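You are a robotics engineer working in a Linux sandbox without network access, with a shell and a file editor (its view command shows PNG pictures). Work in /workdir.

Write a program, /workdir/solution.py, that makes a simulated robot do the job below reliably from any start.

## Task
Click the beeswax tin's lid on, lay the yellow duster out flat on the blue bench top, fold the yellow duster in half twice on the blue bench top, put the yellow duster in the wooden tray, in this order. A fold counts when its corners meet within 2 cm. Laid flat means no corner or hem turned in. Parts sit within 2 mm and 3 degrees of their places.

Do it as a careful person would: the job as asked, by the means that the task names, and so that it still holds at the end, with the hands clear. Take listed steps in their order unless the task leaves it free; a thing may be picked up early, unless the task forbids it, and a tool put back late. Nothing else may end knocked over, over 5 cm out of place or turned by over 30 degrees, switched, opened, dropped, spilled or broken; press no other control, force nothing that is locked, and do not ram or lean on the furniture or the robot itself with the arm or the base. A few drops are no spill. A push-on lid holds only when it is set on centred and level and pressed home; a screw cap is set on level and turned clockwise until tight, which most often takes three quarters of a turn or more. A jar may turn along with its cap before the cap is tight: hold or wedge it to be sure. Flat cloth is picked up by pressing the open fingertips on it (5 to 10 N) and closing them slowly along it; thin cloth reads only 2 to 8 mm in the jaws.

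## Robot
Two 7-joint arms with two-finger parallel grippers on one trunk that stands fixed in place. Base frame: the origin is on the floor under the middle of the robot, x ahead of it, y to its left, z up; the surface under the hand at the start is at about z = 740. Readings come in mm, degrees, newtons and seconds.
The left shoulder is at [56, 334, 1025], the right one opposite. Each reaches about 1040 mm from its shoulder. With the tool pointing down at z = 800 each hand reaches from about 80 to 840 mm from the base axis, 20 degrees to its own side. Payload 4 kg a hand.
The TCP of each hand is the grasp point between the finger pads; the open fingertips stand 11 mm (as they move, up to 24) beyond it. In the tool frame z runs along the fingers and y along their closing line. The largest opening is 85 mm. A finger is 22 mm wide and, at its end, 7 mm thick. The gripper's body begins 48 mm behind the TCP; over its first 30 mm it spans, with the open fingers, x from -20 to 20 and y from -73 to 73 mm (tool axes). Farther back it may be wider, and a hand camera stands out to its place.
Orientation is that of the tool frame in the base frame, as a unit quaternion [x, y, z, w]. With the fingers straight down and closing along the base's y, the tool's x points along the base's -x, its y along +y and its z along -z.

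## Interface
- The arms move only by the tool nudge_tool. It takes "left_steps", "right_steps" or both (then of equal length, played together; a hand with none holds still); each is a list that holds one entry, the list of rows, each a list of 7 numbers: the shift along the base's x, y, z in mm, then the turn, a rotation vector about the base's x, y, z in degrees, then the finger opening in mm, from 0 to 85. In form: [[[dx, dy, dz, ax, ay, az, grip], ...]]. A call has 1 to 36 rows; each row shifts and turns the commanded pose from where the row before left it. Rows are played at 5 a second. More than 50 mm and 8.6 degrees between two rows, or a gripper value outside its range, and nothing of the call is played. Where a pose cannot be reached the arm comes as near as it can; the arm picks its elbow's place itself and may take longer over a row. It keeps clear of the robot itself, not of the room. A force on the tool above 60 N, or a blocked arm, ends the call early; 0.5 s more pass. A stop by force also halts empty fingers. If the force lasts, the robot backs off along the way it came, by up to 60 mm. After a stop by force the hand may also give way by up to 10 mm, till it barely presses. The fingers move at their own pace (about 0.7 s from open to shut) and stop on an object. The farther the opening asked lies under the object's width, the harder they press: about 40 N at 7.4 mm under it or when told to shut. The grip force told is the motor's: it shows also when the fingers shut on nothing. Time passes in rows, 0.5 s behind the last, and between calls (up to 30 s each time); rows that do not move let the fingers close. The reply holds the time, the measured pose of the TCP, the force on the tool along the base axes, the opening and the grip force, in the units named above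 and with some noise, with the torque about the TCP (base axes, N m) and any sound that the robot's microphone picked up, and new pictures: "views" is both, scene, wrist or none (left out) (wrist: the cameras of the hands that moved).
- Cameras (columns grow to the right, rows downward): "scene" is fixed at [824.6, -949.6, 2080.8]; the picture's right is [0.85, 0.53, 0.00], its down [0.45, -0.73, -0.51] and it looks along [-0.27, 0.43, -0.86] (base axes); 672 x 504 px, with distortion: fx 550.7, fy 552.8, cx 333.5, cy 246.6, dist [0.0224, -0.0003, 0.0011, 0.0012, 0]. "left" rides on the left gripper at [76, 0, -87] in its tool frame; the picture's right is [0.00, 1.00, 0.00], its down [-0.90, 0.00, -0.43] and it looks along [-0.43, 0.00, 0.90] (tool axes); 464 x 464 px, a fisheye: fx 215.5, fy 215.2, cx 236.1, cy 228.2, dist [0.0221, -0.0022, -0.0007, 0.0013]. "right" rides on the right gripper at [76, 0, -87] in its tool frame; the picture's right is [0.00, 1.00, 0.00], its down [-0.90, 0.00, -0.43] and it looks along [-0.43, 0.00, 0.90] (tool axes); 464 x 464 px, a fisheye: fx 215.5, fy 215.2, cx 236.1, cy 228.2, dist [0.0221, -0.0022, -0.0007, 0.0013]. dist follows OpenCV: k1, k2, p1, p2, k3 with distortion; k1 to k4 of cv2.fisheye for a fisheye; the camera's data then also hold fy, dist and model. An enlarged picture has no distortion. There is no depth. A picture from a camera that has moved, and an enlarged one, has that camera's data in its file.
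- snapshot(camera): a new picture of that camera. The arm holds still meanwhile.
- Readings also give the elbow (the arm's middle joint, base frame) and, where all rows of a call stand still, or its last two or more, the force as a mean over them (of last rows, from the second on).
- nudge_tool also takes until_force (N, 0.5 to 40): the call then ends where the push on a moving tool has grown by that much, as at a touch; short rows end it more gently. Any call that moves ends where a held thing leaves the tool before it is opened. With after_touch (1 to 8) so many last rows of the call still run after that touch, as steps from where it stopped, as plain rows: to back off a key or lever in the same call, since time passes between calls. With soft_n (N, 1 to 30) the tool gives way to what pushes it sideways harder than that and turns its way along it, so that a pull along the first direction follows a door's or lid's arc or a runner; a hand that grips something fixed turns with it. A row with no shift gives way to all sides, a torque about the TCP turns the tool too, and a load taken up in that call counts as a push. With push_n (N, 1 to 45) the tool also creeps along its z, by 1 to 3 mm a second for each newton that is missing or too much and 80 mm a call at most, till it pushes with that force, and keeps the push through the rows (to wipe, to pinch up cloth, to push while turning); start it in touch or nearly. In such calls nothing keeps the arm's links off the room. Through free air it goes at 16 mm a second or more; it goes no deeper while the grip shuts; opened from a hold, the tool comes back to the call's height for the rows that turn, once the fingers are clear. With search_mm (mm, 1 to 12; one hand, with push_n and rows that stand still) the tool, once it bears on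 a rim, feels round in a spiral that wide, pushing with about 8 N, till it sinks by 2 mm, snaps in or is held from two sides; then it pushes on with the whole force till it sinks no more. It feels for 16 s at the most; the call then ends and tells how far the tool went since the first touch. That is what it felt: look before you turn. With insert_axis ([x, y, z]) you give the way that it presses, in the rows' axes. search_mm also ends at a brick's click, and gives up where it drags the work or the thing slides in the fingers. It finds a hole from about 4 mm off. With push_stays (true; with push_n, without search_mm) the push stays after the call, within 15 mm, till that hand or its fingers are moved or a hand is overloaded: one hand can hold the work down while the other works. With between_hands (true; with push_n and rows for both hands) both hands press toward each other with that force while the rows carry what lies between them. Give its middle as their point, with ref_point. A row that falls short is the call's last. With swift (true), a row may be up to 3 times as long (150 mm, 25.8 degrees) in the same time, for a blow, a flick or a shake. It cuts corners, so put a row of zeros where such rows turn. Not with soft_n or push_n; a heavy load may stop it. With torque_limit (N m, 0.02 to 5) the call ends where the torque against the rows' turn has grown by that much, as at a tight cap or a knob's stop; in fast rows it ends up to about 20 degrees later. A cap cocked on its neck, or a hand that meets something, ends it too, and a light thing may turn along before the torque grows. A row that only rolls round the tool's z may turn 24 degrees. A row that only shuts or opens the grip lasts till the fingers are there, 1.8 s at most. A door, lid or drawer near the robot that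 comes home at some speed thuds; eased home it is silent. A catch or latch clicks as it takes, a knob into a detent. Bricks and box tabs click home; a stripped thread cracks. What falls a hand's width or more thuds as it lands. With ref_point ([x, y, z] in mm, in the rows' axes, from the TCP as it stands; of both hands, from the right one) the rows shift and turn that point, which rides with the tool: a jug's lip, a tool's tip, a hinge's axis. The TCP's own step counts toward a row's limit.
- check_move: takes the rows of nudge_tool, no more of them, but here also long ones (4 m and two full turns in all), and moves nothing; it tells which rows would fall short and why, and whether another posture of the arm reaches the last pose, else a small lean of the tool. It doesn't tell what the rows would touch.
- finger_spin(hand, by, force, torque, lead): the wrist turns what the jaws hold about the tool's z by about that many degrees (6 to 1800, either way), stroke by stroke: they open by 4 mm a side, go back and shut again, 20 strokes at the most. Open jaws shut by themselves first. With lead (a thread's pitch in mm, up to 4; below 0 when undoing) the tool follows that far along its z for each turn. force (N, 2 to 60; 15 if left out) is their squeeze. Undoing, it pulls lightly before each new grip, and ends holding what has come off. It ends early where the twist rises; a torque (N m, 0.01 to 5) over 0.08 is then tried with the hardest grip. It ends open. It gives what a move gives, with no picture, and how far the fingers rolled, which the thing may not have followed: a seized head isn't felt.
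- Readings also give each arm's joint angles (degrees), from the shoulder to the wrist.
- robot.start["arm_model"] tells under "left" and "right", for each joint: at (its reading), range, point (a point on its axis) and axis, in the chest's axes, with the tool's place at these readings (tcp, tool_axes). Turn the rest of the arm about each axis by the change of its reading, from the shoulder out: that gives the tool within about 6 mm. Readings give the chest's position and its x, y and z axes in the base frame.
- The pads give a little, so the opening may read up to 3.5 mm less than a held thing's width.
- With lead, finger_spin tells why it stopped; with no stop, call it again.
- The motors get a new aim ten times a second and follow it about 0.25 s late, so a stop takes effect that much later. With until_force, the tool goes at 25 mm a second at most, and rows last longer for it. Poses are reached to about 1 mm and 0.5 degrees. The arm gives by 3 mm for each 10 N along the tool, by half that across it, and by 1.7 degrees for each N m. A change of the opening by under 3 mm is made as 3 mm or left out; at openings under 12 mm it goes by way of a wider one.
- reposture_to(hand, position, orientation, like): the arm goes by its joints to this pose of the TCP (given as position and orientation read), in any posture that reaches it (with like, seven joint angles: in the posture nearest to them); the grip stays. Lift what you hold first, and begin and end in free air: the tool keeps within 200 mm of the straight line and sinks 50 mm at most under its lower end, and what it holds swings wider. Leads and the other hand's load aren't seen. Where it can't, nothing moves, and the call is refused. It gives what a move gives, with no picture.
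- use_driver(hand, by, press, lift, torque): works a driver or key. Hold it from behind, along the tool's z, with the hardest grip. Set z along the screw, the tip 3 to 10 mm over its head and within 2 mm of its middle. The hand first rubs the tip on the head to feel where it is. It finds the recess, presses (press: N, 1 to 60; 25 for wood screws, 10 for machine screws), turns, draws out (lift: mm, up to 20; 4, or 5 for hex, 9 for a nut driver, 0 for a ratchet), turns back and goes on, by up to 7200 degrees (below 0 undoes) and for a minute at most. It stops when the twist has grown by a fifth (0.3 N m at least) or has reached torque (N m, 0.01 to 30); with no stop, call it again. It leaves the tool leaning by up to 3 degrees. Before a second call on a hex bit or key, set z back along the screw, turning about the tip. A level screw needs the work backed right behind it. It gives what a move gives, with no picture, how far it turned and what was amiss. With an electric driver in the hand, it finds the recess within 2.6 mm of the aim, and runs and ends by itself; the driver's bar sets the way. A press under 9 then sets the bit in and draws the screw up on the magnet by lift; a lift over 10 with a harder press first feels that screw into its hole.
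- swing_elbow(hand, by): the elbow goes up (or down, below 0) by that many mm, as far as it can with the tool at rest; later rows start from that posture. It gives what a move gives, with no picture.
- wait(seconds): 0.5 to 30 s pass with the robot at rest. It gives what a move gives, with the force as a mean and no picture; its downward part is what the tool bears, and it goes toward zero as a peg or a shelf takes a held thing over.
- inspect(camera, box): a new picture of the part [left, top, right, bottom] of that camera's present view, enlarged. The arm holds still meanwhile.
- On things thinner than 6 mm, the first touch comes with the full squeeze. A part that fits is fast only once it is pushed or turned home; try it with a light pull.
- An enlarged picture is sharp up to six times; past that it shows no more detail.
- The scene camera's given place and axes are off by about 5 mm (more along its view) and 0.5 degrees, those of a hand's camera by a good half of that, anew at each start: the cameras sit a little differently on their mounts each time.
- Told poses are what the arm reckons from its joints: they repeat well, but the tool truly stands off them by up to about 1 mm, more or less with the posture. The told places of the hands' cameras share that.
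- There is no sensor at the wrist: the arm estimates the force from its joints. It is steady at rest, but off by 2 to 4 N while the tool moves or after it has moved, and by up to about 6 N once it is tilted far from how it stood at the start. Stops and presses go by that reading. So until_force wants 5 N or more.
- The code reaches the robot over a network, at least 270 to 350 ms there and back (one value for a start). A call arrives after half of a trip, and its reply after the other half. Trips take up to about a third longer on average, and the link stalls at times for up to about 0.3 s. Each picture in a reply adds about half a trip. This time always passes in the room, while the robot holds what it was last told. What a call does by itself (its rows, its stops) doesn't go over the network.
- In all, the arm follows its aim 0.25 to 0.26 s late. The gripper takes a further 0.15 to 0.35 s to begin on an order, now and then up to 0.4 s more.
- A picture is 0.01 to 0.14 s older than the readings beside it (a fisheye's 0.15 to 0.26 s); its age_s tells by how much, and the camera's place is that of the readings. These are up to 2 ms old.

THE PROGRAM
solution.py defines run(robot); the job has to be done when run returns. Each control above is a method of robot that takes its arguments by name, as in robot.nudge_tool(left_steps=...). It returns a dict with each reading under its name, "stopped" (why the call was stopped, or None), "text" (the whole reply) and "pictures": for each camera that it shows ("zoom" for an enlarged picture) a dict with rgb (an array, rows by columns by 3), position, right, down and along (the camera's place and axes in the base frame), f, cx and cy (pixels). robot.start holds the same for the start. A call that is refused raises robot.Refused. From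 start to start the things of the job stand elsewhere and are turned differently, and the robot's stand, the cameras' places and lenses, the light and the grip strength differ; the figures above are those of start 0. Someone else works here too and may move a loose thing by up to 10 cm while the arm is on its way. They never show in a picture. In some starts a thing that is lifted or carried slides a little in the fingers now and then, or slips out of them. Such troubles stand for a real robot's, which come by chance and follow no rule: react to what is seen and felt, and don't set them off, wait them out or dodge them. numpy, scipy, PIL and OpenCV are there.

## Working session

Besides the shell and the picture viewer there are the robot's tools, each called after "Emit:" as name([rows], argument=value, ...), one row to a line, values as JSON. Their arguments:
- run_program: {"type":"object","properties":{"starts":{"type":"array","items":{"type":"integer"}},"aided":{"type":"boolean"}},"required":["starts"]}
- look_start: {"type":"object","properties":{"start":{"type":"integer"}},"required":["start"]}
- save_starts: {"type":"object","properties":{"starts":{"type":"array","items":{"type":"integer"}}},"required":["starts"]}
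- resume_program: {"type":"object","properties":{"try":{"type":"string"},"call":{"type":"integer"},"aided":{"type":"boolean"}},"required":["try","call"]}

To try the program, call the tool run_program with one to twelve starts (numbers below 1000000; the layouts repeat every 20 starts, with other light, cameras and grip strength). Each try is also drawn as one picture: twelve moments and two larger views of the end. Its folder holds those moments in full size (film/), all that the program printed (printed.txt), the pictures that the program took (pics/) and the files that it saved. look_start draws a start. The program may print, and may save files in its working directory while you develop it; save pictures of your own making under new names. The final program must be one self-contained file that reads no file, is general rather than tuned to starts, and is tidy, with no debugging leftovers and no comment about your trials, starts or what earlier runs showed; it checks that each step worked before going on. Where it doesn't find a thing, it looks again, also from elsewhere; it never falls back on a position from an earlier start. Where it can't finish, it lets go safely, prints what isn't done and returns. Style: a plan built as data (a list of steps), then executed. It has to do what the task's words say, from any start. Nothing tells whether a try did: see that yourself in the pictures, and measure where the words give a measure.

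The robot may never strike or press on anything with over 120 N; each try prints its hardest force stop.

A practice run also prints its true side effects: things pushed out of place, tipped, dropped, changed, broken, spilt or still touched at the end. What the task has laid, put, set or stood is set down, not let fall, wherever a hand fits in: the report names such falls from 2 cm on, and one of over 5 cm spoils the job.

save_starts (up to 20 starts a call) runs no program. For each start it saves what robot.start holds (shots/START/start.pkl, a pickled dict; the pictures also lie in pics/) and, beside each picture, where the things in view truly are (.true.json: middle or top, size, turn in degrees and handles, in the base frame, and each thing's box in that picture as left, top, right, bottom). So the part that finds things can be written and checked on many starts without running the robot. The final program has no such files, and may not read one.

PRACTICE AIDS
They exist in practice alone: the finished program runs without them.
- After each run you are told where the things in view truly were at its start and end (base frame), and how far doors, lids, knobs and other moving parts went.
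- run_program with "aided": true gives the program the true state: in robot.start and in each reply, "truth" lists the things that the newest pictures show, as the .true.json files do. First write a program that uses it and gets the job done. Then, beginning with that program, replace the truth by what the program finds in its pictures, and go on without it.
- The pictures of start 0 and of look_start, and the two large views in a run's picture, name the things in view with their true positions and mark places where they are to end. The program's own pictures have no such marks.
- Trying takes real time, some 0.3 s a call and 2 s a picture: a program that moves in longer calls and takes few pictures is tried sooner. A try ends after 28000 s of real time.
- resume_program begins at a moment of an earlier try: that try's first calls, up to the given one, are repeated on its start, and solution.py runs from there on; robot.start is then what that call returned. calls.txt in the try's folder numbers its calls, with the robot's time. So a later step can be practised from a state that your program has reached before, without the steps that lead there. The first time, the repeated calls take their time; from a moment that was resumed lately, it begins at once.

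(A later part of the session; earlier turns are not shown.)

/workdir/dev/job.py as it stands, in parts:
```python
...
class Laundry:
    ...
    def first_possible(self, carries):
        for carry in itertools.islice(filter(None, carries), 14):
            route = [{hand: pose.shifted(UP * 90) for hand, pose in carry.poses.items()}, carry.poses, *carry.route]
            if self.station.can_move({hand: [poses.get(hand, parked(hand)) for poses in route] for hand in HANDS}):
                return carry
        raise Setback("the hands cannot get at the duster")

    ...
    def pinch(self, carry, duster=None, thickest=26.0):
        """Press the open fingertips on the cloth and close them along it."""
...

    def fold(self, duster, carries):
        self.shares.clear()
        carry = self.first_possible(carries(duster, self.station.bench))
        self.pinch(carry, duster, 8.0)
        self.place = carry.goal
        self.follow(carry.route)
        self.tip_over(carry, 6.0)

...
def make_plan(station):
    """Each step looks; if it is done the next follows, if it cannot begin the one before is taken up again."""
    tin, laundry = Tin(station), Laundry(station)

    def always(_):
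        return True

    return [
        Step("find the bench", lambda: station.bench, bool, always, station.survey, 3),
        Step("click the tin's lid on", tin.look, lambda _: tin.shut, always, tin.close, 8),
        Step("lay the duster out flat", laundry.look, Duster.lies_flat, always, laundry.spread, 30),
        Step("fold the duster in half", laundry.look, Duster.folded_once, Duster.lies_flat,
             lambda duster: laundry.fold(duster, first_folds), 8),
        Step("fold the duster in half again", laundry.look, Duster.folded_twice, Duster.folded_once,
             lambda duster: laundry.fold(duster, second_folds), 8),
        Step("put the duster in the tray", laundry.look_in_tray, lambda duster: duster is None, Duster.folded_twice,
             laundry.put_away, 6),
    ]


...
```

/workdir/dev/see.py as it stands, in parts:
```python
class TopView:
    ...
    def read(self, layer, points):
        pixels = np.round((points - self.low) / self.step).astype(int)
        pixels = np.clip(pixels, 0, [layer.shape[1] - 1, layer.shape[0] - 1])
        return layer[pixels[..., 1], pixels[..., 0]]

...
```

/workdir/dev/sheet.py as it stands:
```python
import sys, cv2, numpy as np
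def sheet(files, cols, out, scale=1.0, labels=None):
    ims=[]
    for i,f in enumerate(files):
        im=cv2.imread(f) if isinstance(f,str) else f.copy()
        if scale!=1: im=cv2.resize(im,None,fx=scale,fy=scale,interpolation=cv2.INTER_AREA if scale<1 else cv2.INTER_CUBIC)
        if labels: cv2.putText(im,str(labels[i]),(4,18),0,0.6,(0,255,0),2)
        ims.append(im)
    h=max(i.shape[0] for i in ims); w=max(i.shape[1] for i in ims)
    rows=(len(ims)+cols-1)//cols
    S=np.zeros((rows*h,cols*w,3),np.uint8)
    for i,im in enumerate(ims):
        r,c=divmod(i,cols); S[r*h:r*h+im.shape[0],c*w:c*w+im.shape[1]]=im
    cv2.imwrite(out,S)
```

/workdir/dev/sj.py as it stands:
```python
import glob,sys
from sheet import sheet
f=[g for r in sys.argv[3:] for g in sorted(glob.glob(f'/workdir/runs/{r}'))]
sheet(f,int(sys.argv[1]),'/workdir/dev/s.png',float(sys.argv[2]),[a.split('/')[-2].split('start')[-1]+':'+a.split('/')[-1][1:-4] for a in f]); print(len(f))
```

```bash
cd /workdir/dev; cat see.py
```

```text
class TopView:
    """Pictures redrawn, each over the one before, as a map of a level plane with columns along x and rows along y."""

    def __init__(self, pictures, low, high, step=1.0, height=0.0):
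        self.low, self.step = np.asarray(low, float), step
        self.eye = np.asarray(pictures[0]["position"])
        self.points = np.dstack(np.meshgrid(*(np.arange(a, b, step) for a, b in zip(low, high))))
        plane = np.dstack([self.points, np.full(self.points.shape[:2], BENCH + height)])
        self.rgb = np.zeros(plane.shape, np.uint8)
        self.seen = np.zeros(plane.shape[:2], bool)
        for picture in pictures:
            pixels = project(picture, plane).astype(np.float32)
            seen = np.all((pixels > 1) & (pixels < np.subtract(picture["rgb"].shape[1::-1], 2)), axis=-1)
            if picture.get("model") == "fisheye":
                from_middle = pixels - [picture["cx"], picture["cy"]]
                seen &= (norm(from_middle) < 215) & (from_middle[..., 1] < 24)
            rgb = cv2.remap(cv2.GaussianBlur(picture["rgb"], (0, 0), 0.5), pixels, None, cv2.INTER_LINEAR)
            shared = seen & self.seen
            gain = self.rgb[shared].sum(axis=0) / (rgb[shared].sum(axis=0) + 1.0) if shared.any() else 1.0
            self.rgb[seen] = np.clip(rgb[seen] * gain, 0, 255)
            self.seen |= seen
        hue, saturation, value = cv2.split(cv2.cvtColor(self.rgb, cv2.COLOR_RGB2HSV))
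        self.blue = (hue > 82) & (hue < 118) & (saturation > 35) & (value > 25)
        self.yellow = (hue > 13) & (hue < 38) & (saturation > 125) & (value > 40)
        red, green, blue = cv2.split(self.rgb.astype(np.float32))
        self.warmth = (red - blue) / (red + blue + 10) * (green > blue - 3)

    def place(self, pixels):
        return self.low + self.step * np.asarray(pixels, float)

    def read(self, layer, points):
        pixels = np.round((points - self.low) / self.step).astype(int)
        pixels = np.clip(pixels, 0, [layer.shape[1] - 1, layer.shape[0] - 1])
        return layer[pixels[..., 1], pixels[..., 0]]

    def depth(self, mask):
        """How far each place lies inside a mask."""
        return np.minimum(cv2.distanceTransform(mask.astype(np.uint8), cv2.DIST_L2, 5), 1e4) * self.step

    def grown(self, mask, by):
        return self.depth(~mask) <= by if by > 0 else self.depth(mask) > -by

    def behind_tin(self, place):
        """The part of the bench that the shut tin hides."""
        top = place + (place - self.eye[:2]) * SHUT_TIN / (self.eye[2] - BENCH - SHUT_TIN)
        return (norm(self.points - place) < 31) | (norm(self.points - top) < 36)

    def cloth(self, bench):
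        """The duster's mask (the largest yellow patch on the bench, with its hem) and how much of the hem's red shows."""
        possible = bench.inside(self.points) > -25
        if bench.tin is not None:
            possible &= ~self.behind_tin(bench.tin)
        solid = self.grown(self.grown(self.yellow & possible, -3), 3)
        body = largest(self.grown(solid, 7)) & solid
        around = self.grown(body, 60) & self.blue
        if not body.any() or not around.any():
            return body, body
        yellow, blue = np.median(self.rgb[body], axis=0), np.median(self.rgb[around], axis=0)
        shares = self.rgb @ np.linalg.pinv([yellow, blue, yellow * HEM_TINT])
        shares /= np.maximum(shares.sum(axis=-1, keepdims=True), 0.2)
        coloured = (shares[..., 1] < 0.5) & (shares[..., 0] + shares[..., 2] > 0.3)
        mask = filled(largest(self.grown(body, 11) & coloured & possible))
        return mask, mask * shares[..., 2]


def largest(mask):
    count, labels, stats, _ = cv2.connectedComponentsWithStats(mask.astype(np.uint8))
    return labels == 1 + np.argmax(stats[1:, cv2.CC_STAT_AREA]) if count > 1 else mask


def contours(mask):
    found, _ = cv2.findContours(mask.astype(np.uint8), cv2.RETR_EXTERNAL, cv2.CHAIN_APPROX_NONE)
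    return [contour[:, 0] for contour in found]


def filled(mask):
    return cv2.fillPoly(np.zeros(mask.shape, np.uint8), contours(mask), 1) > 0 if mask.any() else mask


Disc = namedtuple("Disc", "place lettered")


def find_discs(picture, bench, around, height, reach=320.0):
    """The round, warm-coloured tops in view, the nearest first: the tin's plain wax and the lid's lettered label."""
    view = TopView([picture], around - reach, around + reach, 1.5, height)
    warm = filled((view.warmth > 0.1) & (bench.inside(view.points) > -25))
    depth = view.depth(warm)
    peaks, count = ndimage.label((depth == ndimage.maximum_filter(depth, 27)) & (depth > 18) & (depth < 34))
    value = view.rgb.max(axis=-1)
    print_shade = cv2.morphologyEx(value, cv2.MORPH_BLACKHAT, np.ones((9, 9), np.uint8)) / (value + 1.0)
    circle = heading(np.arange(0, 360, 10)).T
    discs = []
    for label in range(1, count + 1):
        place = view.points[peaks == label].mean(axis=0)
        ring = place + circle * (depth[peaks == label].max() + 11)
        if view.read(view.seen & ~warm, ring).mean() > 0.72 and all(norm(place - disc.place) > 30 for disc in discs):
            discs.append(Disc(place, bool(np.percentile(print_shade[norm(view.points - place) < 16], 90) > 0.13)))
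    return sorted(discs, key=lambda disc: norm(disc.place - around))


def disc_middle(picture, near, height):
    """The exact middle of a warm-coloured top, from a circle fitted to its edge."""
    view = TopView([picture], near - 42, near + 42, 0.25, height)
    level = np.median(view.warmth[norm(view.points - near) < 15])
    top = filled(largest(view.grown(view.grown(view.warmth > max(level / 2, 0.05), -2), 2)))
    if top.sum() * view.step ** 2 < 1000:
        raise Setback("the tin or its lid is not where it was seen")
    edge = view.place(contours(top)[0]) - near
    fits = np.ones(len(edge), bool)
    for _ in range(6):
        solution = np.linalg.lstsq(np.c_[2 * edge[fits], np.ones(fits.sum())], norm(edge[fits]) ** 2, rcond=None)[0]
        miss = abs(norm(edge - solution[:2]) - np.sqrt(solution[2] + solution[:2] @ solution[:2]))
        fits = miss <= max(np.percentile(miss, 70), 0.3)
    return near + solution[:2]


Tray = namedtuple("Tray", "centre yaw match")


def find_tray(picture, around):
    """The square that best has wood just inside its edge and blue bench just outside."""
    view = TopView([picture], around - 300, around + 300, 3.0, TRAY_RIM)
    contrast = (view.seen & (view.warmth > 0.03)).astype(np.float32) - (view.seen & view.blue)
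    offsets = np.dstack(np.meshgrid(*[np.arange(-62, 63) * view.step] * 2))
    trays = []
    for yaw in range(-44, 46, 2):
        beyond = np.maximum(abs(offsets @ heading(yaw)), abs(offsets @ heading(yaw + 90))) - TRAY / 2
        rim = -np.sign(beyond) * (abs(beyond) < 12)
        match = cv2.filter2D(contrast, -1, rim / abs(rim).sum(), borderType=cv2.BORDER_CONSTANT)
        _, best, _, pixel = cv2.minMaxLoc(match)
        trays.append(Tray(view.place(pixel), yaw, best))
    return max(trays, key=lambda tray: tray.match)


Edge = namedtuple("Edge", "middle inward length hemmed")
Hem = namedtuple("Hem", "points cornered")  # the points run with the cloth on their left; is each end a corner?


class Duster:
    """The duster as one view from above shows it. Its outline runs anticlockwise."""

    SPACING = 4.0

    def __init__(self, view, bench):
        self.view = view
        self.mask, tint = view.cloth(bench)
        self.red = tint > 0.3
        self.area = self.mask.sum() * view.step ** 2
        if self.area < 8000:
            raise Setback("the duster is not in view")
        self.centre = view.points[self.mask].mean(axis=0)
        contour = ndimage.gaussian_filter1d(view.place(contours(self.mask)[0][::-1]), 1.5, axis=0, mode="wrap")
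        travel = np.r_[0, np.cumsum(norm(np.diff(contour, axis=0)))]
        self.outline = contour[np.searchsorted(travel, np.arange(0, travel[-1], self.SPACING))]
        self.hemmed = ndimage.median_filter(view.read(view.grown(self.red, 4.5), self.outline), 5, mode="wrap")
        self.inner_hem = self.red & view.grown(self.mask, -11)
        self.redness = cv2.GaussianBlur(np.clip(4 * tint - 0.5, 0, 1), (0, 0), 1.5 / view.step)

    def angles(self, reach):
        """The inner angle at each point of the outline, and the direction that halves it."""
        ahead, behind = (np.roll(self.outline, shift, axis=0) - self.outline for shift in (-reach, reach))
        ahead, behind = (np.degrees(np.arctan2(way[:, 1], way[:, 0])) for way in (ahead, behind))
        inner = (behind - ahead) % 360
        return inner, ahead + inner / 2

    def rays(self, points, azimuths, length):
        """How red it is at steps along rays from points."""
        steps = heading(azimuths).T[:, None] * np.linspace(3, length, 8)[:, None]
        return self.view.read(self.redness, points[..., None, None, :] + steps)

    def hem_corners(self):
        """Where two hems meet square: the place and the hems' azimuths, with the cloth between them anticlockwise."""
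        points = self.view.points[self.redness > 0.4]
        reds = np.sort(self.rays(points, np.arange(0, 360, 10), 26), axis=-1)
        arms = reds[..., :3].mean(axis=-1) - 0.8 * np.roll(reds[..., 1:7].mean(axis=-1), 18, axis=1)
        scores = np.stack([np.minimum(arms, np.roll(arms, -gap, axis=1)) for gap in range(7, 12)], axis=-1)
        depth = self.view.depth(self.mask)
        found = []
        while scores.size and scores.max() > 0.3:
            index, first, gap = np.unravel_index(scores.argmax(), scores.shape)
            point, legs = points[index], np.array([first, first + 7 + gap]) * 10.0
            scores[norm(points - point) < 20] = 0
            outer, inner = sorted(self.view.read(depth, point + heading(legs).T * 24))
            doubles_back = self.view.read(depth, point) < 8 and outer < 7 and inner > 14
            if self.view.read(self.mask, point + heading(legs.mean()) * 20) and not doubles_back:
                found.append((point, legs))
        return found

    def trace(self, point, way):
        """Follow a hem for as long as it runs on without a bend."""
        points, ways = [point], [way]
        turns = np.arange(-21, 22, 7)
        while len(points) < 90:
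            scores = self.rays(points[-1], ways[-1] + turns, 12).mean(axis=-1) - 0.002 * abs(turns)
            way = ways[-1] + turns[np.argmax(scores)]
            if scores.max() < 0.25 or abs(way - np.median(ways[-16:])) > 36 or abs(way - np.median(ways[:10])) > 55:
                break
            points.append(points[-1] + self.SPACING * heading(way))
            ways.append(way)
        return points

    def hems(self):
        """The lengths of hem of which it is plain on which side their cloth lies."""
        runs = []
        for point, (first, second) in self.hem_corners:
            runs += [self.trace(point, first), self.trace(point, second)[::-1]]
        angles, inward = self.angles(5)
        for index in np.flatnonzero(self.hemmed & (abs(angles - 180) < 15))[::3]:
            point = self.outline[index] + heading(inward[index]) * 2
            if all(norm(run - point).min() > 8 for run in runs):
                runs.append(self.trace(point, inward[index] + 90)[:0:-1] + self.trace(point, inward[index] - 90))
        hems = []
        for run in sorted(map(np.array, runs), key=len, reverse=True):
            if len(run) > 20 and all(norm(hem.points - run[len(run) // 2]).min() > 6 for hem in hems):
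                near = [[point for point, _ in self.hem_corners if norm(point - end) < 14] for end in run[[0, -1]]]
                run[[0, -1]] = [points[0] if points else end for points, end in zip(near, run[[0, -1]])]
                hems.append(Hem(run, [bool(points) for points in near]))
        return hems

    def seams(self):
        """Where one layer ends on another, as a line of hem or of shadow shows."""
        green = cv2.GaussianBlur(self.view.rgb[..., 1].astype(np.float32), (0, 0), 1.0)
        dark = cv2.morphologyEx(green, cv2.MORPH_BLACKHAT, np.ones((13, 13), np.uint8))
        return (self.red | (dark > 0.16 * (green + dark + 1))) & self.view.grown(self.mask, -7)

    def doubt(self, bite):
        """How much speaks against a bite taking just one layer: seams between the fingers, or a fold close by."""
        patch = bite.span(3, 24)[:, None] + np.outer(np.linspace(-11, 11, 7), across(bite.way))
        crossed = self.view.read(self.seams, patch[3:]).any(axis=0).mean()
        folds = self.outline[~self.hemmed]
        from_fold = norm(bite.span()[:, None] - folds).min(initial=99.0)
        return 90 * crossed + 300 * (1 - self.view.read(self.mask, patch[4:]).mean()) + 1.6 * max(45 - from_fold, 0)

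    def tips(self):
        """The outline's points that stick out: place, way inward, and whether each is a hemmed corner."""
        angles, halfway = self.angles(9)
        sharpest = (angles == ndimage.minimum_filter1d(angles, 13, mode="wrap")) & (angles < 150)
        return [(self.outline[i], heading(halfway[i]), any(norm(point - self.outline[i]) < 12 for point, _ in self.hem_corners))
                for i in np.flatnonzero(sharpest)]

    def corners(self):
        """The four corners of the rectangle that the outline comes nearest to, anticlockwise."""
        box = cv2.boxPoints(cv2.minAreaRect(self.outline.astype(np.float32)))
        box = box[np.argsort([azimuth(corner - self.centre) for corner in box])]
        return np.array([self.outline[np.argmax(self.outline @ unit(unit(corner - box[i - 1]) + unit(corner - box[i - 3])))]
                         for i, corner in enumerate(box)])

    def edges(self):
        """The sides between those corners, each as the line that its middle part follows."""
        corners = self.corners()
        edges = []
        for first, second in zip(corners, np.roll(corners, -1, axis=0)):
            middle, along, length = (first + second) / 2, unit(second - first), norm(second - first)
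            ahead, inward = (self.outline - middle) @ along, (self.outline - middle) @ across(along)
            on_edge = (abs(inward) < 25) & (abs(ahead) < 0.4 * length)
            slope, offset = np.polyfit(ahead[on_edge], inward[on_edge], 1) if on_edge.sum() > 5 else (0.0, 0.0)
            edges.append(Edge(middle + across(along) * offset, unit(across(along) - along * slope), length,
                              self.hemmed[on_edge].sum() / max(on_edge.sum(), 1)))
        return edges

    def chord(self, point, way):
        """Where a line through a point enters the duster and where it leaves."""
        line = point + np.outer(np.arange(-380.0, 380.0), way)
        return line[np.flatnonzero(self.view.read(self.mask, line))[[0, -1]]]

    def flaps(self, least=10.0):
        """Hem that lies turned in on top: for each piece, its innermost point and the edge next to that."""
        depth = self.view.depth(self.mask) * self.red
        labels, count = ndimage.label(depth > least)
        found = []
        for label in range(1, count + 1):
            if (labels == label).sum() * self.view.step ** 2 > 15:
                tip = self.view.points[ndimage.maximum_position(depth, labels, label)]
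                found.append((tip, self.outline[np.argmin(norm(self.outline - tip))]))
        return sorted(found, key=lambda flap: -norm(flap[0] - flap[1]))

    def is_rectangle(self, length, width, short_by, long_by):
        corners = self.corners()
        sides = np.sort(norm(corners - np.roll(corners, 1, axis=0))) - [width, width, length, length]
        diagonals = norm(corners[:2] - corners[2:]) - np.hypot(length, width)
        return (-short_by < sides.min() and sides.max() < long_by and diagonals.min() > -1.3 * short_by
                and self.area > (length - short_by / 2) * (width - short_by / 2))

    def lies_flat(self):
        return self.is_rectangle(DUSTER, DUSTER, 16, 25) and self.hemmed.mean() > 0.96 and not self.flaps(11)

    def folded_once(self):
        return self.is_rectangle(DUSTER, DUSTER / 2, 22, 22) and not self.flaps(22)

    def folded_twice(self):
        return self.is_rectangle(DUSTER / 2, DUSTER / 2, 24, 24) and not self.flaps(28)


class Bench:
    """A map of where the bench top is bare, kept up from the pictures of the hand cameras."""

    LOW, HIGH, STEP = (150.0, -800.0), (1110.0, 800.0), 4.0

    def __init__(self, pictures):
        views = [TopView([picture], self.LOW, self.HIGH, self.STEP) for picture in pictures]
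        top = largest(np.any([view.blue & view.seen for view in views], axis=0))
        if top.sum() * self.STEP ** 2 < 100000:
            raise Setback("the bench top is not in view")
        x, y = views[0].points[..., 0], views[0].points[..., 1]
        self.front = float(np.percentile(x[0, top.argmax(axis=1)][top.sum(axis=1) > 20], 45))
        self.ends = np.percentile(y[top & (x < self.front + 300)], [0.2, 99.8])
        self.tin = None
        self.bare = abs(y - self.ends.mean()) < 290
        for picture in pictures:
            self.update(picture)

    def spot(self, back, aside):
        """The place that lies so far back from the middle of the front edge, and so far to the left."""
        return np.array([self.front + back, self.ends.mean() + aside])

    def inside(self, points):
        """How far points lie inside the bench top's edges."""
        x, y = points[..., 0], points[..., 1]
        return np.min([x - self.front, self.front + BENCH_DEPTH - x, y - self.ends[0], self.ends[1] - y], axis=0)

    def update(self, picture):
        if self.tin is not None:
            discs = find_discs(picture, self, self.tin, SHUT_TIN, 170.0)
            self.tin = next((disc.place for disc in discs if disc.lettered), self.tin)
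        view = self.view = TopView([picture], self.LOW, self.HIGH, self.STEP)
        cloth = view.cloth(self)[0]
        fresh = view.seen & ~view.grown(cloth, 8) if cloth.sum() * self.STEP ** 2 > 8000 else view.seen
        self.bare[fresh] = view.grown(view.grown(view.blue, 8), -8)[fresh]
        free = self.bare | (self.inside(view.points) < 12)
        if self.tin is not None:
            free &= norm(view.points - self.tin) > 32
        self.distances = view.depth(free)

    def room(self, points):
        """How far points lie from the other things on the bench."""
        return self.view.read(self.distances, points)

    def clearance(self, points):
        """How far points lie from those things and from the edges."""
        return np.minimum(self.room(points), self.inside(points))
```

```bash
cd /workdir/dev; cat plan.py; cat dbg.py xp2.py draw.py mk.sh f.sh
```

```text
# ---------------------------------------------------------------- planning the duster's moves

class Bite(namedtuple("Bite", "point way opening lead", defaults=[50.0, 0.5])):
    """A pinch whose jaws shut along `way` and meet at `point`. With a lead of 0 both fingers sweep alike;
    with 0.5 the hand goes along, so that the inner finger rests and only the outer one sweeps."""

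    def middle(self):
        return self.point - self.way * self.opening * self.lead

    def span(self, beyond=0.0, count=6):
        return self.middle() + np.outer(np.linspace(-1, 1, count), self.way * (self.opening / 2 + beyond))


class Carry:
    """One or two bites and the way that they go. On the way they turn by `turn`; two hands end
    side by side, `width` apart, with the jaws shutting along x."""

    def __init__(self, bites, turn, width=None):
        self.bites, self.turn = bites, turn
        self.origin = np.mean([bite.point for bite in bites.values()], axis=0)
        self.offsets = {hand: bite.point - self.origin for hand, bite in bites.items()}
        self.width = width or 2 * norm(next(iter(self.offsets.values())))
        self.turns = {hand: turn + ((90 - azimuth(bite.way) - turn) % 180 - 90) * (len(bites) > 1)
                      for hand, bite in bites.items()}
        self.poses = side_by_side({hand: level_poses(hand, above(bite.middle(), 4 - 0.0014 * bite.opening ** 2),
                                                     yaw_for(hand, bite.middle(), bite.way, self.turns[hand]))
                                   for hand, bite in bites.items()})
        self.route = []     # the hands' poses, one dict after the other
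        self.goal = None    # where the duster's middle will be
        self.ahead = None   # the direction of the last drag
        self.over = False   # whether the pinched ridge is to tip over forward, instead of being smoothed out

    def way(self, hand, pose):
        """The direction of a hand's bite once the hand has turned to a pose."""
        return heading(azimuth(self.bites[hand].way) + pose.yaw - self.poses[hand].yaw)

    def places(self, middle, height, share):
        for hand, offset in self.offsets.items():
            reach = norm(offset) + (self.width / 2 - norm(offset)) * share
            offset = reach * heading(azimuth(offset) + self.turn * share)
            centre = outward(hand, middle + offset)
            yaw = np.clip(self.poses[hand].yaw + self.turns[hand] * share, centre - 140, centre + 140)
            yield hand, above(middle + offset, height), yaw, splay(offset)

    def go(self, middle, height, share=1.0, lean=(0.0, 0.0)):
        """Add a point to the route, with a share of the turn made."""
        self.route.append({hand: free_pose(hand, tip, yaw, aside + lean)
                           for hand, tip, yaw, aside in self.places(middle, height, share)})

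    def rise(self, start, heights):
        """Lift the cloth off the bench, and only then take it aside and turn it."""
        for height, share in zip(heights, (0.0, 0.1, 0.55, 1.0)):
            self.go(self.origin + (start - self.origin) * share, height, share)

    def comb(self, bench, y, hanging):
        """Dip the hanging cloth behind the bench's front edge and pull it up over it,
        which strokes its lower corners out straight."""
        for back, height in ((-32, hanging + 40), (-32, max(hanging - 100, 55)), (22, max(hanging - 110, 48))):
            self.go(np.array([bench.front + back, y]), height, lean=(-18.0, 0.0))

    def land(self, end, ahead, over):
        """End the drag. A ridge that is to be smoothed out comes down backwards, so that its free end spreads."""
        self.ahead, self.over = ahead, over
        last = side_by_side({hand: level_poses(hand, tip, yaw) for hand, tip, yaw, _ in self.places(end, 0.0, 1.0)})
        if last is None:
            return None
        for along, height in ((-20, 28), (0, 8)) if over else ((10, 52), (-12, 10), (0, 4)):
            self.route.append({hand: pose.shifted(np.r_[ahead * along, height]) for hand, pose in last.items()})
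        return self


def lay_places(bench, travel, length, width, lead, farthest=740.0):
    """End points for a drag along `travel`, each with the cost of the strip of bench that it covers."""
    ends = np.mgrid[330:800:10, -420:421:10].reshape(2, -1).T.astype(float)
    back, side = (a.ravel() for a in np.meshgrid(np.linspace(-lead, length - lead, 13), np.linspace(-0.5, 0.5, 9)))
    way = heading(travel)
    spots = ends[:, None] - np.outer(back, way) + np.outer(side * width, across(way))
    x, y = spots[..., 0], abs(spots[..., 1] + 20)
    room = bench.room(spots)
    cramped = np.maximum(45 - room, 0) ** 2 + 4000 * (room < 6) + 2 * np.maximum(28 - bench.inside(spots), 0) ** 2
    remote = 0.01 * np.maximum(y - 170, 0) ** 2 + 0.1 * np.maximum(np.maximum(x - farthest, 350 - x), 0) ** 2
    return ends, (cramped + remote).mean(axis=1) + 0.25 * cramped.max(axis=1)


def hem_carry(bench, bites, width):
    """Both hands hang the duster up by one hem and drag it down flat, towards the robot or away; or None."""
    carry = Carry(bites, wrap(90 - azimuth(bites["left"].point - bites["right"].point)), width)
    if abs(carry.turn) > 110 or carry.poses is None:
        return None
    travel = 180 * (abs(wrap(azimuth(bites["left"].way + bites["right"].way) + carry.turn)) < 90)
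    ends, costs = lay_places(bench, travel, DUSTER, DUSTER, 85)
    way, hanging = heading(travel), 290 + (DUSTER - 40 - width) * 0.35
    if travel == 0:
        end = ends[np.argmin(costs + 1e4 * (ends[:, 0] > min(690, bench.front + 455)))]
        carry.rise(np.array([bench.front + 100, end[1]]), (60, 230, hanging + 60, hanging + 60))
        carry.comb(bench, end[1], 290)
    else:
        lengths = np.minimum(min(bench.front + BENCH_DEPTH - 40, 880) - ends[:, 0], 480)
        best = np.argmin(costs + 0.2 * (480 - lengths) + 1e4 * (lengths < 380))
        end = ends[best]
        carry.rise(end - way * lengths[best], (60, 230, hanging + 60, hanging + 45))
        carry.go(end - way * 285, 260)
    carry.go(end - way * 60, 65)
    carry.goal = end - way * 110
    return carry.land(end, way, False)


def hem_carries(duster, bench):
    """Ways to spread the duster from two bites on one hem, each with how promising it is."""
    for hem in duster.hems():
        along = np.r_[0, np.cumsum(norm(np.diff(hem.points, axis=0)))]
        choices = []
        for index in range(4, len(along) - 4):
            way = across(unit(hem.points[index + 4] - hem.points[index - 4]))
            bite = Bite(hem.points[index] + way * 57, way)
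            if min(along[index], along[-1] - along[index]) > 19 and bench.clearance(bite.span(4)).min() > 15:
                at_corner = np.dot(hem.cornered, [along[index] < 40, along[-1] - along[index] < 40])
                choices.append((along[index], 70 * at_corner - duster.doubt(bite), bite))
        pairs = [(b[0] - a[0] + a[1] + b[1], a, b) for a, b in itertools.combinations(choices, 2)
                 if min(b[0] - a[0], norm(a[2].point - b[2].point)) > 112 and a[2].way @ b[2].way > 0.4]
        if pairs:
            promise, first, second = max(pairs, key=lambda pair: pair[0])
            hidden = max(DUSTER - 6 - along[-1], 0) if all(hem.cornered) and along[-1] > 285 else 0
            for bites in ((first[2], second[2]), (second[2], first[2])):
                carry = hem_carry(bench, dict(zip(HANDS, bites)), second[0] - first[0] + hidden - 3)
                if carry:
                    yield promise - 0.2 * abs(carry.turn) + 15 * carry.ahead[0], carry


def tip_carry(bench, hand, bite, over):
    """One hand hangs the duster up by one point and draws it out long on the bench, or None."""
    options = []
    for travel in range(0, 360, 15):
        ends, costs = lay_places(bench, travel, 470, 220, 75)
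        starts = ends - heading(travel) * 480
        far = norm(starts - SHOULDER[hand][:2])
        fits = ((far > 340) & (far < 850) & (norm(ends - SHOULDER[hand][:2]) < 740)
                & (starts[:, 0] > max(bench.front, 300)) & (starts[:, 0] < bench.front + BENCH_DEPTH - 20))
        turn = wrap(travel + 180 * (not over) - azimuth(bite.way))
        costs = costs + 120 * heading(travel)[0] ** 2 + 2 * max(abs(turn) - 110, 0) + 1e4 * ~fits
        options.append((costs.min(), heading(travel), turn, ends[np.argmin(costs)]))
    _, way, turn, end = min(options, key=lambda option: option[0])
    carry = Carry({hand: bite}, turn)
    if carry.poses is None:
        return None
    carry.rise(end - way * 480, (80, 300, 450, 480))
    carry.go(end - way * 50, 60)
    carry.goal = end - way * 170
    return carry.land(end, way, over)


def tip_carries(duster, bench, avoid, over):
    """Ways to draw the duster out by a corner or by a point that sticks out, the most promising first."""
    tips = duster.tips()
    tips += [(point, heading(legs.mean()), True) for point, legs in duster.hem_corners
             if norm(duster.outline - point).min() > 12]
    choices = []
    for (point, inward, is_corner), swing in itertools.product(tips, (0, 40, -40, 80, -80)):
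        way = heading(azimuth(inward) + swing)
        bite = Bite(point + inward * 36 + way * 25, way)
        if bench.clearance(bite.span(4)).min() > 15:
            used = sum(norm(point - place) < 70 for place in avoid)
            choices.append((0.7 * norm(point - duster.centre) + 90 * is_corner - 0.5 * duster.doubt(bite)
                            - 110 * used - 0.7 * abs(swing), bite))
    for _, bite in sorted(choices, key=lambda choice: -choice[0]):
        for hand in sorted(HANDS, key=lambda hand: -SIDE[hand] * bite.point[1]):
            yield tip_carry(bench, hand, bite, over)


def middle_carries(duster, bench):
    """Ways to draw the duster out by its middle, for when no corner or tip will serve."""
    middle = duster.view.points[ndimage.maximum_position(duster.view.depth(duster.mask))]
    for hand in sorted(HANDS, key=lambda hand: -SIDE[hand] * middle[1]):
        yield tip_carry(bench, hand, Bite(middle, heading(outward(hand, middle) + 90), 50.0, 0.0), False)


def fold_carries(duster, bench, ends, inset):
    """Ways to lay two opposite edges on each other: the hands pinch the line between them near its ends,
    hang both halves from it and draw them down one on the other."""
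    way = unit(ends[0].inward - ends[1].inward)
    first, last = duster.chord((ends[0].middle + ends[1].middle) / 2, across(way))
    points = first + across(way) * inset[0], last - across(way) * inset[1]
    for left, right in sorted((points, points[::-1]), key=lambda pair: (pair[1] - pair[0]) @ [-0.3, 1.0]):
        carry = Carry({"left": Bite(left, way, 78.0, 0.0), "right": Bite(right, way, 78.0, 0.0)},
                      wrap(90 - azimuth(left - right)), norm(left - right) - 2)
        if abs(carry.turn) < 125 and carry.poses:
            yield fold_route(bench, carry, norm(last - first))


def fold_route(bench, carry, width):
    ends, costs = lay_places(bench, 0, DUSTER / 2 + 40, width, 55, 600.0)
    lanes = np.linspace(ends * [0, 1] + [bench.front + 20, 0], ends, 6)
    blocked = sum(np.maximum(25 - bench.room(lanes + [0, side * width]), 0).sum(axis=0) for side in (-0.5, -0.4, 0.4, 0.5))
    end = ends[np.argmin(costs + blocked + 0.02 * norm(ends - [500, -60]))]
    carry.rise(np.array([bench.front + 80, end[1]]), (100, 175, 180, 180))
    carry.comb(bench, end[1], 135)
    carry.goal = end - [50, 0]
    return carry.land(end, heading(0), True)


def first_folds(duster, bench):
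    edges = duster.edges()
    for ends in sorted((edges[0::2], edges[1::2]), key=lambda ends: -abs(ends[0].inward[0])):
        yield from fold_carries(duster, bench, ends, (24, 24))


def second_folds(duster, bench):
    edges = duster.edges()
    yield from fold_carries(duster, bench, min(edges[0::2], edges[1::2], key=lambda ends: ends[0].length + ends[1].length), (26, 26))


def tray_carry(duster, tray):
    """The right hand takes the folded duster by its last fold and draws it over the tray's rim, or None."""
    spine = min(duster.edges(), key=lambda edge: edge.inward[0] + 2 * edge.hemmed)
    first, last = duster.chord(spine.middle, spine.inward)
    bite = Bite(first + spine.inward * 42, spine.inward, 52.0)
    hanging = norm(last - bite.point)
    way = heading(tray.yaw - 90)
    carry = Carry({"right": bite}, wrap(azimuth(-way) - azimuth(bite.way)))
    if carry.poses is None:
        return None
    pose = carry.poses["right"]
    carry.poses["right"] = Pose(pose.tip + UP * 2, pose.yaw, pose.lean + bite.way * 4.5)
    rim = tray.centre - way * TRAY / 2
    end = tray.centre + way * (hanging - norm(last - first) / 2 + 4)
    for point, height, share in ((bite.point, 40, 0), (bite.point + bite.way * 30, hanging + 55, 0),
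                                 (rim - way * 50, hanging + 55, 1), (rim - way * 45, hanging + 22, 1),
                                 (rim + way * 20, hanging + 12, 1), (rim + way * 60, 68, 1),
                                 (end - way * 20, 45, 1), (end, 16, 1)):
        carry.go(point, height, share)
    carry.goal, carry.ahead, carry.over = tray.centre, way, True
    return carry



# ======== development only
import os, pickle, time, inspect as _insp, traceback
np.set_printoptions(precision=1, suppress=True, linewidth=200)
LOG=open('log.txt','w'); TRUTH={}; COUNT=[0,0]; LAST={}
def log(*a): print(*a,file=LOG,flush=True)
def cloth():
    t=TRUTH.get('yellow duster')
    if t and 'own_corners' in t:
        c=np.array(t['own_corners']); d=[int(round(norm(c[i]-c[j]))) for i,j in ((0,1),(1,2),(2,3),(3,0),(0,2),(1,3))]
        log('   cloth',c.astype(int).tolist(),'top',t['top_z'],'open',t['lies_open'],'DIST',d)
_call=Arms.call
def _logged(self,control,**kw):
    for t in self.state.get('truth') or []: TRUTH.setdefault(t['name'],t)
    who=next((f.function for f in _insp.stack(0)[1:] if f.function not in ('call','play','move','stay','can_move','lower','lift','<lambda>','<listcomp>','<dictcomp>')),'')
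    COUNT[1]+=1
    rep=_call(self,control,**kw); L=self.state
    for t in rep.get('truth') or []: TRUTH[t['name']]=t
    if control=='check_move': log('   check:',' | '.join(l[:200] for l in rep['text'].split('\n') if not l.startswith(('left_','right_','chest','time'))))
    elif control in ('snapshot','inspect'): LAST[control]=next(iter(rep['pictures'].values()))
    else:
        log(f"[{who}] t={L['time']} #{COUNT[1]} real={time.time()%10000:.0f}",*[f"{h[0]}:{L[h+'_position']} F{L[h+'_force']} T{L[h+'_ft_torque']} g{L[h+'_finger_gap']}/{L[h+'_grip_force']}" for h in HANDS],*[np.round(L[h+'_joint angles']).astype(int) for h in HANDS])
        for l in rep.get('text','').split('\n'):
            if not l.startswith(('left_','right_','chest','time')) and l.strip() and 'allow a turn' not in l: log('     >',l[:260])
    return rep
Arms.call=_logged
def frame(im,size=560):
    k=min(1,size/max(im.shape[:2])); im=cv2.resize(im,None,fx=k,fy=k); o=np.zeros((size,size,3),np.uint8); o[:im.shape[0],:im.shape[1]]=im; return o
def hook(cls,name,after=None,before=None):
    f=getattr(cls,name)
    def g(self,*a,**k):
        if before:
            try: before(self,*a,**k)
            except Exception: log(traceback.format_exc())
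        r=f(self,*a,**k)
        if after:
            try: after(self,r,*a,**k)
            except Exception: log(traceback.format_exc())
        return r
    setattr(cls,name,g)
_tv=TopView.__init__
def _tvi(self,pictures,*a,**k): _tv(self,pictures,*a,**k); self._src=(pictures,a,k)
TopView.__init__=_tvi
def _look(self,D):
    if D is LAST.get('D'): return
    LAST['D']=D; c=D.corners(); COUNT[0]+=1; LAST['n']=f'x{COUNT[0]:03d}_look'
    log('   SEEN %s #%d area %.2f hemmed %.2f flaps %s flat %d once %d twice %d'%(LAST['n'],COUNT[1],D.area/DUSTER**2,D.hemmed.mean(),[int(norm(a-b)) for a,b in D.flaps()],D.lies_flat(),D.folded_once(),D.folded_twice()),norm(c-np.roll(c,1,0)),c.ravel()); cloth()
    b=self.station.bench
    pickle.dump((D.view._src,dict(front=b.front,ends=b.ends,tin=b.tin,bare=b.bare,distances=b.distances),dict(TRUTH)),open(LAST['n']+'.pkl','wb'))
    cv2.imwrite(LAST['n']+'.png',frame(draw(D))[...,::-1])
hook(Laundry,'look',_look)
def _carry(self,c,_):
    log('   CARRY over',c.over,'turn %.0f width %.0f'%(c.turn,c.width),*[f'{h} bite {b.point} az {azimuth(b.way):.0f} yaw {c.poses[h].yaw:.0f} lean {c.poses[h].lean} -> {c.route[-1][h].tip} yaw {c.route[-1][h].yaw:.0f};' for h,b in c.bites.items()])
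    cv2.imwrite(LAST['n']+'.png',frame(draw(LAST['D'],[(b.span()[0],b.span()[-1]) for b in c.bites.values()]))[...,::-1])
    LAST['carry']=c
hook(Laundry,'first_possible',_carry)
SPY=[False,0]
def spy(L,tag):
    if not SPY[0]: return
    st=L.station; c=LAST['carry']; m=np.mean([st.pose(h).tip for h in c.bites],axis=0); m[2]=(m[2]+BENCH)/2
    u=project(st.robot.start['pictures']['scene'] if 'scene' in st.robot.start['pictures'] else SCENE[0],m); w=75 if c.width>200 else 55
    box=[int(v) for v in np.clip([u[0]-w,u[1]-w*.75,u[0]+w,u[1]+w*.75],0,[671,503,671,503])]
    im=st.call('inspect',camera='scene',box=box)['pictures']['zoom']['rgb']; SPY[1]+=1
    cv2.imwrite(f"{LAST['n'][:4]}_s{SPY[1]:02d}_{tag}.jpg",im[...,::-1]); log('   SPY',tag); cloth()
SCENE=[]
hook(Laundry,'pinch',lambda s,r,*a: spy(s,'pinch'))
_follow=Laundry.follow
def follow(self,route):
    if not SPY[0] or len(route)<6: _follow(self,route); return spy(self,'part')
    cuts=[0,4,7,len(route)] if len(route)==9 else [0,3,len(route)]
    for a,b in zip(cuts,cuts[1:]): _follow(self,route[a:b]); spy(self,f'way{b}')
Laundry.follow=follow
for name in ('fold','put_away'):
    hook(Laundry,name,lambda s,r,*a: (spy(s,'end'),SPY.__setitem__(0,False)),lambda s,*a: SPY.__setitem__(0,True))
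hook(Laundry,'spread',None,lambda s,*a: SPY.__setitem__(0,False))
hook(Laundry,'has_moved',lambda s,r,*a: log('   MOVED?',r))
hook(Laundry,'find_tray',lambda s,r: log('   TRAY',r,TRUTH.get('duster tray')))
hook(Laundry,'look_in_tray',lambda s,r: (log('   IN TRAY',r is None),cloth()))
def tt(n): return (TRUTH.get(n) or {}).get('centre'),(TRUTH.get(n) or {}).get('tilt')
hook(Tin,'look',lambda s,r: log('   TINLOOK',r,'true',tt('beeswax tin'),tt('beeswax lid')))
hook(Tin,'sight',lambda s,r,p,h,l: log('   SIGHT lettered',l,r[0],'true',tt('beeswax lid' if l else 'beeswax tin')))
hook(Tin,'seat',lambda s,r,p: log('   SEAT',r))
hook(Tin,'press_home',lambda s,r,p: log('   TOP',r))
hook(Station,'calibrate',lambda s,r,h,*a: log('   CALIB',h,s.camera_error.get(h)))
hook(Station,'survey',lambda s,r,_: log('   BENCH',s.bench.front,s.bench.ends,TRUTH.get('blue bench top')))
hook(Station,'make_safe',None,lambda s: log('   SETBACK',traceback.format_exc().strip().split('\n')[-1]))
def run(robot):
    st=Station(robot); L=Laundry(st)
    SCENE.append(st.call('snapshot',camera='scene')['pictures']['scene'])
    st.bench=Bench([st.snapshot(h) for h in HANDS]); st.bench.tin=np.array([493.,283.]); log('front',st.bench.front)
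    st.camera_error={}
    L.place=np.array([545.,0]); D=L.look()
    L.fold(D,second_folds); D=L.look()
    L.put_away(D); L.look_in_tray()
def draw(D,marks=()):
    v=D.view; im=v.rgb.copy(); px=lambda p:tuple(int(a) for a in np.round((np.asarray(p)[:2]-v.low)/v.step))
    im[D.seams&~D.red]=(255,0,255)
    for h in D.hems():
        r=h.points; n=np.array([across(unit(b-a)) for a,b in zip(r[:-1],r[1:])])*-6
        cv2.polylines(im,[np.array([px(p) for p in r[1:]+n])],False,(255,255,255),2)
    for p,l in D.hem_corners: cv2.line(im,px(p),px(p-heading(l.mean())*20),(0,255,0),3)
    for p,q in marks: cv2.line(im,px(p),px(q),(0,0,0),2); cv2.circle(im,px(q),5,(0,0,0),2)
    im=np.ascontiguousarray(im.transpose(1,0,2)[::-1,::-1])
    c=D.corners(); cv2.putText(im,f'{D.area/DUSTER**2:.2f} {D.hemmed.mean():.2f} {D.lies_flat():d}{D.folded_once():d}{D.folded_twice():d} '+' '.join(f'{a:.0f}' for a in norm(c-np.roll(c,1,0))),(5,im.shape[0]-8),0,0.7,(255,255,255),2)
    return im
#!/bin/bash
cd /workdir/dev; cat "$@" > ../solution.py
#!/bin/bash
# f.sh RUN_startN from to [width]
sed -n "/$2/,/$3/p" /workdir/runs/$1/log.txt | grep -v 'stops so far' | sed -E -e 's/ real=[0-9]*//' -e 's/ \[[-0-9 ]*\] \[[-0-9 ]*\]$//' -e 's/ [lr]:\[[0-9.]*, -?[0-9.]*, 10[56][0-9.]*\] F\[[^]]*\] T\[[^]]*\] g[0-9.\/]*//' -e 's/ T\[[^]]*\]//g' | cut -c1-${4:-170}
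```

```bash
cd /workdir/dev; python3 - <<'E'
s=open('job.py').read()
s=s.replace("""    def fold(self, duster, carries):
        self.shares.clear()
        carry = self.first_possible(carries(duster, self.station.bench))
        self.pinch(carry, duster, 8.0)""","""    def fold(self, duster, carries, thickest):
        self.shares.clear()
        carry = self.first_possible(carries(duster, self.station.bench))
        self.pinch(carry, duster, thickest)""")
s=s.replace("laundry.fold(duster, first_folds)","laundry.fold(duster, first_folds, 8.0)").replace("laundry.fold(duster, second_folds)","laundry.fold(duster, second_folds, 16.0)")
open('job.py','w').write(s)
s=open('xp2.py').read()
s=s.replace("L.fold(D,second_folds)","L.fold(D,second_folds,16.)")
open('xp2.py','w').write(s)
E
./mk.sh core.py see.py plan.py job.py draw.py dbg.py xp2.py
```

```text
(no output)
```

Emit:
resume_program(try="023_start7", call=129, aided=true)

```text
start 7: the program ran to its end; ended at 323 s after 50 calls; force stops 0; side effects: none; picture: runs/028_start7/film.png
truly, at the start (base frame, mm): beeswax tin middle [493.0, 283.0, 754.0], turned -9.0 degrees; beeswax lid middle [410.0, 443.0, 745.0], turned 58.0 degrees; yellow duster middle [425.0, -65.0, 759.0], its own corners [[462.0, -10.0, 741.0], [544.0, -85.0, 741.0], [397.0, -27.0, 789.0], [397.0, 20.0, 741.0]], 22% lying open; blue bench top top [628.0, -10.0, 740.0], turned -90.0 degrees; duster tray top [491.0, -460.0, 745.0], turned -91.0 degrees; pink t-shirt middle [798.0, 425.0, 776.0], its own corners (two of the hem, then the upper outer ends) [[728.0, 423.0, 746.0], [789.0, 424.0, 746.0], [828.0, 329.0, 745.0], [741.0, 506.0, 749.0]], the middle of its top edge [883.0, 427.0, 747.0], 19% lying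 open; wash basket middle [793.0, 420.0, 777.0], turned -90.0 degrees
truly, at the end (base frame, mm): beeswax tin middle [493.0, 283.0, 754.0], turned -9.0 degrees; beeswax lid middle [410.0, 443.0, 745.0], turned 58.0 degrees; yellow duster middle [498.0, -448.0, 753.0], its own corners [[603.0, -418.0, 746.0], [565.0, -365.0, 753.0], [572.0, -369.0, 753.0], [570.0, -369.0, 751.0]], 26% lying open; blue bench top top [628.0, -10.0, 740.0], turned -90.0 degrees; duster tray top [491.0, -460.0, 745.0], turned -91.0 degrees; wooden tray middle [491.0, -460.0, 755.0], turned -91.0 degrees; folded pink t-shirt middle [755.0, -435.0, 771.0], turned -89.0 degrees
```

```bash
cd /workdir/dev; cat ../runs/028_start7/log.txt | grep -v 'stops so far' | sed -E -e 's/ real=[0-9]*//' -e 's/ \[[-0-9 ]*\] \[[-0-9 ]*\]$//' -e 's/ T\[[^]]*\]//g' | cut -c1-220; python3 sj.py 4 0.7 "028_start7/x*.jpg"; ls ../runs/028_start7
```

```text
front 334.0
[view_from] t=246.8 #4 l:[483.1, 43.9, 1064.1] F[-1.4, -3.4, -0.9] g85.2/0.0 r:[399.1, -478.6, 1053.1] F[-1.1, -0.2, -0.9] g85.2/0.1
   SEEN x001_look #9 area 0.53 hemmed 0.68 flaps [] flat 0 once 1 twice 0 [333.8 162.6 339.  166.3] [ 462.2 -167.   624.8 -170.2  632.4  168.8  466.2  166.8]
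   cloth [[459, -167, 742], [471, -170, 741], [476, 166, 741], [465, 161, 750]] top 759.0 open 0.51 DIST [12, 336, 15, 328, 333, 331]
   check: every row is in reach
   CARRY over True turn -89 width 115 left bite [483.4  -2.7] az 89 yaw -1 lean [30.  -0.7] -> [520.   -2.5 752.2] yaw -90; right bite [600.3  -5.6] az 89 yaw -1 lean [-14.    0.3] -> [ 520.  -117.5  752.2] yaw -90;
[press_on] t=255.0 #11 l:[471.4, -3.6, 796.4] F[-0.7, -0.6, 2.4] g78.3/0.1 r:[606.4, -6.2, 797.4] F[-0.1, 0.0, -1.5] g78.0/0.1
   MOVED? False
   MOVED? False
[press_on] t=258.7 #14 l:[472.2, -3.1, 761.0] F[-0.4, -1.2, 3.0] g78.3/0.0 r:[605.0, -5.6, 759.6] F[-0.5, -0.1, 1.0] g78.0/0.1
[press_on] t=260.6 #15 l:[474.6, -3.2, 758.6] F[-1.5, -2.5, 6.2] g79.2/1.4 r:[604.1, -4.4, 755.9] F[-1.0, -2.5, 6.9] g79.5/2.4
[pinch] t=267.4 #16 l:[472.7, -3.1, 767.6] F[1.1, -0.6, 9.9] g6.9/12.1 r:[607.0, -5.4, 766.8] F[-0.5, -1.4, 7.9] g6.9/9.6
   SPY pinch
   cloth [[463, -126, 742], [479, -133, 741], [487, 132, 741], [477, 127, 751]] top 776.0 open 0.39 DIST [17, 265, 15, 254, 259, 260]
[follow] t=272.0 #18 l:[412.4, 6.3, 936.6] F[0.7, -1.5, 0.1] g4.8/20.6 r:[412.6, -126.6, 934.2] F[0.7, 0.3, -2.2] g3.9/3.4
   SPY way4
   cloth [[381, 16, 786], [413, 0, 775], [416, 1, 773], [437, 6, 783]] top 944.0 open 0.09 DIST [37, 4, 24, 57, 40, 26]
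[follow] t=275.4 #20 l:[361.8, 6.3, 808.4] F[-0.5, -0.8, -1.3] g4.8/21.0 r:[362.7, -126.4, 807.6] F[-0.2, 0.6, -1.1] g3.9/3.7
   SPY way7
   cloth [[304, 9, 667], [310, -1, 659], [312, 3, 658], [338, 3, 665]] top 817.0 open 0.12 DIST [14, 5, 27, 35, 13, 29]
[follow] t=278.0 #22 l:[521.0, 5.5, 776.0] F[-0.7, -1.3, 6.3] g5.7/20.8 r:[520.3, -125.5, 775.1] F[-0.1, -0.6, 3.2] g4.8/5.4
   SPY way9
   cloth [[393, 27, 742], [389, 4, 743], [393, 8, 743], [399, 14, 742]] top 785.0 open 0.22 DIST [23, 6, 9, 14, 19, 14]
[tip_over] t=281.1 #24 l:[522.5, 4.9, 777.6] F[-0.9, -1.5, 0.7] g33.6/0.1 r:[519.6, -125.7, 774.1] F[0.7, -0.5, -0.4] g32.4/0.0
[tip_over] t=283.7 #25 l:[566.1, 6.2, 859.6] F[-0.2, -1.6, 0.7] g33.6/0.0 r:[565.0, -126.0, 859.3] F[0.0, 0.9, -1.1] g32.4/0.0
   SPY end
   cloth [[399, 29, 743], [393, 7, 744], [398, 11, 743], [405, 16, 743]] top 765.0 open 0.27 DIST [23, 6, 9, 14, 18, 15]
[view_from] t=287.2 #27 l:[414.4, -7.2, 1063.3] F[1.7, -2.0, -0.2] g85.2/0.0 r:[399.5, -479.2, 1052.5] F[-0.2, 0.4, -2.5] g32.4/0.0
   SEEN x002_look #29 area 0.28 hemmed 0.54 flaps [] flat 0 once 0 twice 1 [170.8 165.8 166.2 166. ] [ 393.6 -141.8  559.3 -147.   567.9   18.9  402.2   28.8]
   cloth [[399, 29, 743], [393, 7, 744], [398, 11, 743], [405, 16, 743]] top 765.0 open 0.27 DIST [23, 6, 9, 14, 18, 15]
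[view_from] t=292.0 #30 l:[400.8, 477.9, 1052.8] F[-0.7, -2.3, 0.4] g85.2/0.2 r:[409.3, -355.4, 1063.5] F[-1.1, -0.7, -0.9] g85.2/0.0
   TRAY Tray(centre=array([ 496., -459.]), yaw=0, match=0.809968888759613) {'name': 'duster tray', 'top': [491.0, -460.0, 745.0], 'size': [233.0, 223.0], 'yaw': -91.0}
   check: every row is in reach
   CARRY over True turn -90 width 0 right bite [521.5 -64. ] az 180 yaw 90 lean [-4.5  0. ] -> [ 496. -506.  756.] yaw 0;
[press_on] t=296.8 #33 l:[399.4, 482.3, 1052.9] F[-0.5, -2.3, -0.2] g85.2/0.1 r:[549.1, -64.1, 801.3] F[-0.2, -0.2, -0.7] g52.5/0.1
   MOVED? False
[press_on] t=299.8 #35 l:[399.5, 482.2, 1052.8] F[-0.4, -2.2, -0.2] g85.2/0.0 r:[548.6, -64.8, 765.3] F[-0.6, 1.2, 0.5] g51.9/0.1
[press_on] t=301.6 #36 l:[399.3, 482.1, 1052.8] F[-0.3, -2.5, -0.2] g85.2/0.1 r:[549.8, -64.6, 761.4] F[-1.3, -0.9, 7.1] g53.1/1.8
[pinch] t=303.6 #37 l:[399.4, 482.2, 1052.8] F[-0.4, -2.0, -0.3] g85.2/0.1 r:[525.4, -63.3, 766.3] F[2.7, 0.3, 6.8] g3.3/20.8
   SPY pinch
   cloth [[406, 36, 743], [389, 11, 744], [394, 15, 744], [402, 20, 744]] top 765.0 open 0.25 DIST [30, 6, 9, 17, 24, 16]
[follow] t=308.8 #39 l:[399.4, 482.2, 1052.8] F[-0.5, -3.1, -0.3] g85.2/0.0 r:[493.8, -289.7, 940.7] F[-0.8, 0.4, -2.1] g3.3/21.0
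   SPY part
   cloth [[559, -319, 790], [540, -294, 763], [543, -308, 762], [525, -327, 766]] top 938.0 open 0.08 DIST [41, 14, 26, 42, 34, 36]
[follow] t=311.9 #42 l:[399.5, 482.2, 1052.7] F[-0.3, -2.5, -0.8] g85.2/0.1 r:[495.9, -358.7, 902.7] F[0.1, 0.9, -1.1] g3.3/21.0
   SPY way3
   cloth [[580, -331, 763], [556, -300, 741], [563, -305, 741], [545, -332, 741]] top 900.0 open 0.13 DIST [45, 9, 32, 41, 38, 34]
[follow] t=314.6 #44 l:[399.5, 482.2, 1052.7] F[0.0, -2.2, -0.7] g85.2/0.1 r:[495.5, -506.2, 779.5] F[-0.9, -0.1, -0.5] g3.3/20.8
   SPY way6
   cloth [[598, -396, 746], [566, -364, 753], [573, -368, 752], [571, -369, 750]] top 778.0 open 0.25 DIST [46, 8, 3, 38, 38, 8]
[tip_over] t=317.0 #46 l:[399.5, 482.2, 1052.8] F[-0.1, -2.2, -0.7] g85.2/0.0 r:[495.3, -505.8, 779.5] F[-0.7, -0.9, -1.3] g31.2/0.1
[tip_over] t=318.9 #47 l:[399.5, 482.0, 1052.8] F[0.3, -1.5, -1.3] g85.2/0.0 r:[496.1, -551.0, 868.9] F[-0.7, -0.6, -1.2] g31.2/0.1
   SPY end
   cloth [[603, -418, 746], [565, -365, 753], [572, -369, 753], [570, -369, 751]] top 781.0 open 0.26 DIST [66, 8, 3, 59, 58, 7]
[view_from] t=321.9 #49 l:[399.4, 480.3, 1052.8] F[-1.2, -1.0, -0.8] g85.2/0.1 r:[423.4, -438.4, 1062.9] F[0.0, -0.3, -1.3] g85.2/0.1
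   IN TRAY True
   cloth [[603, -418, 746], [565, -365, 753], [572, -369, 753], [570, -369, 751]] top 781.0 open 0.26 DIST [66, 8, 3, 59, 58, 7]
10
calls.txt
film
film.png
log.txt
pics
printed.txt
solution.py
x001_look.pkl
x001_look.png
x001_s01_pinch.jpg
x001_s02_way4.jpg
x001_s03_way7.jpg
x001_s04_way9.jpg
x001_s05_end.jpg
x002_look.pkl
x002_look.png
x002_s06_pinch.jpg
x002_s07_part.jpg
x002_s08_way3.jpg
x002_s09_way6.jpg
x002_s10_end.jpg
```

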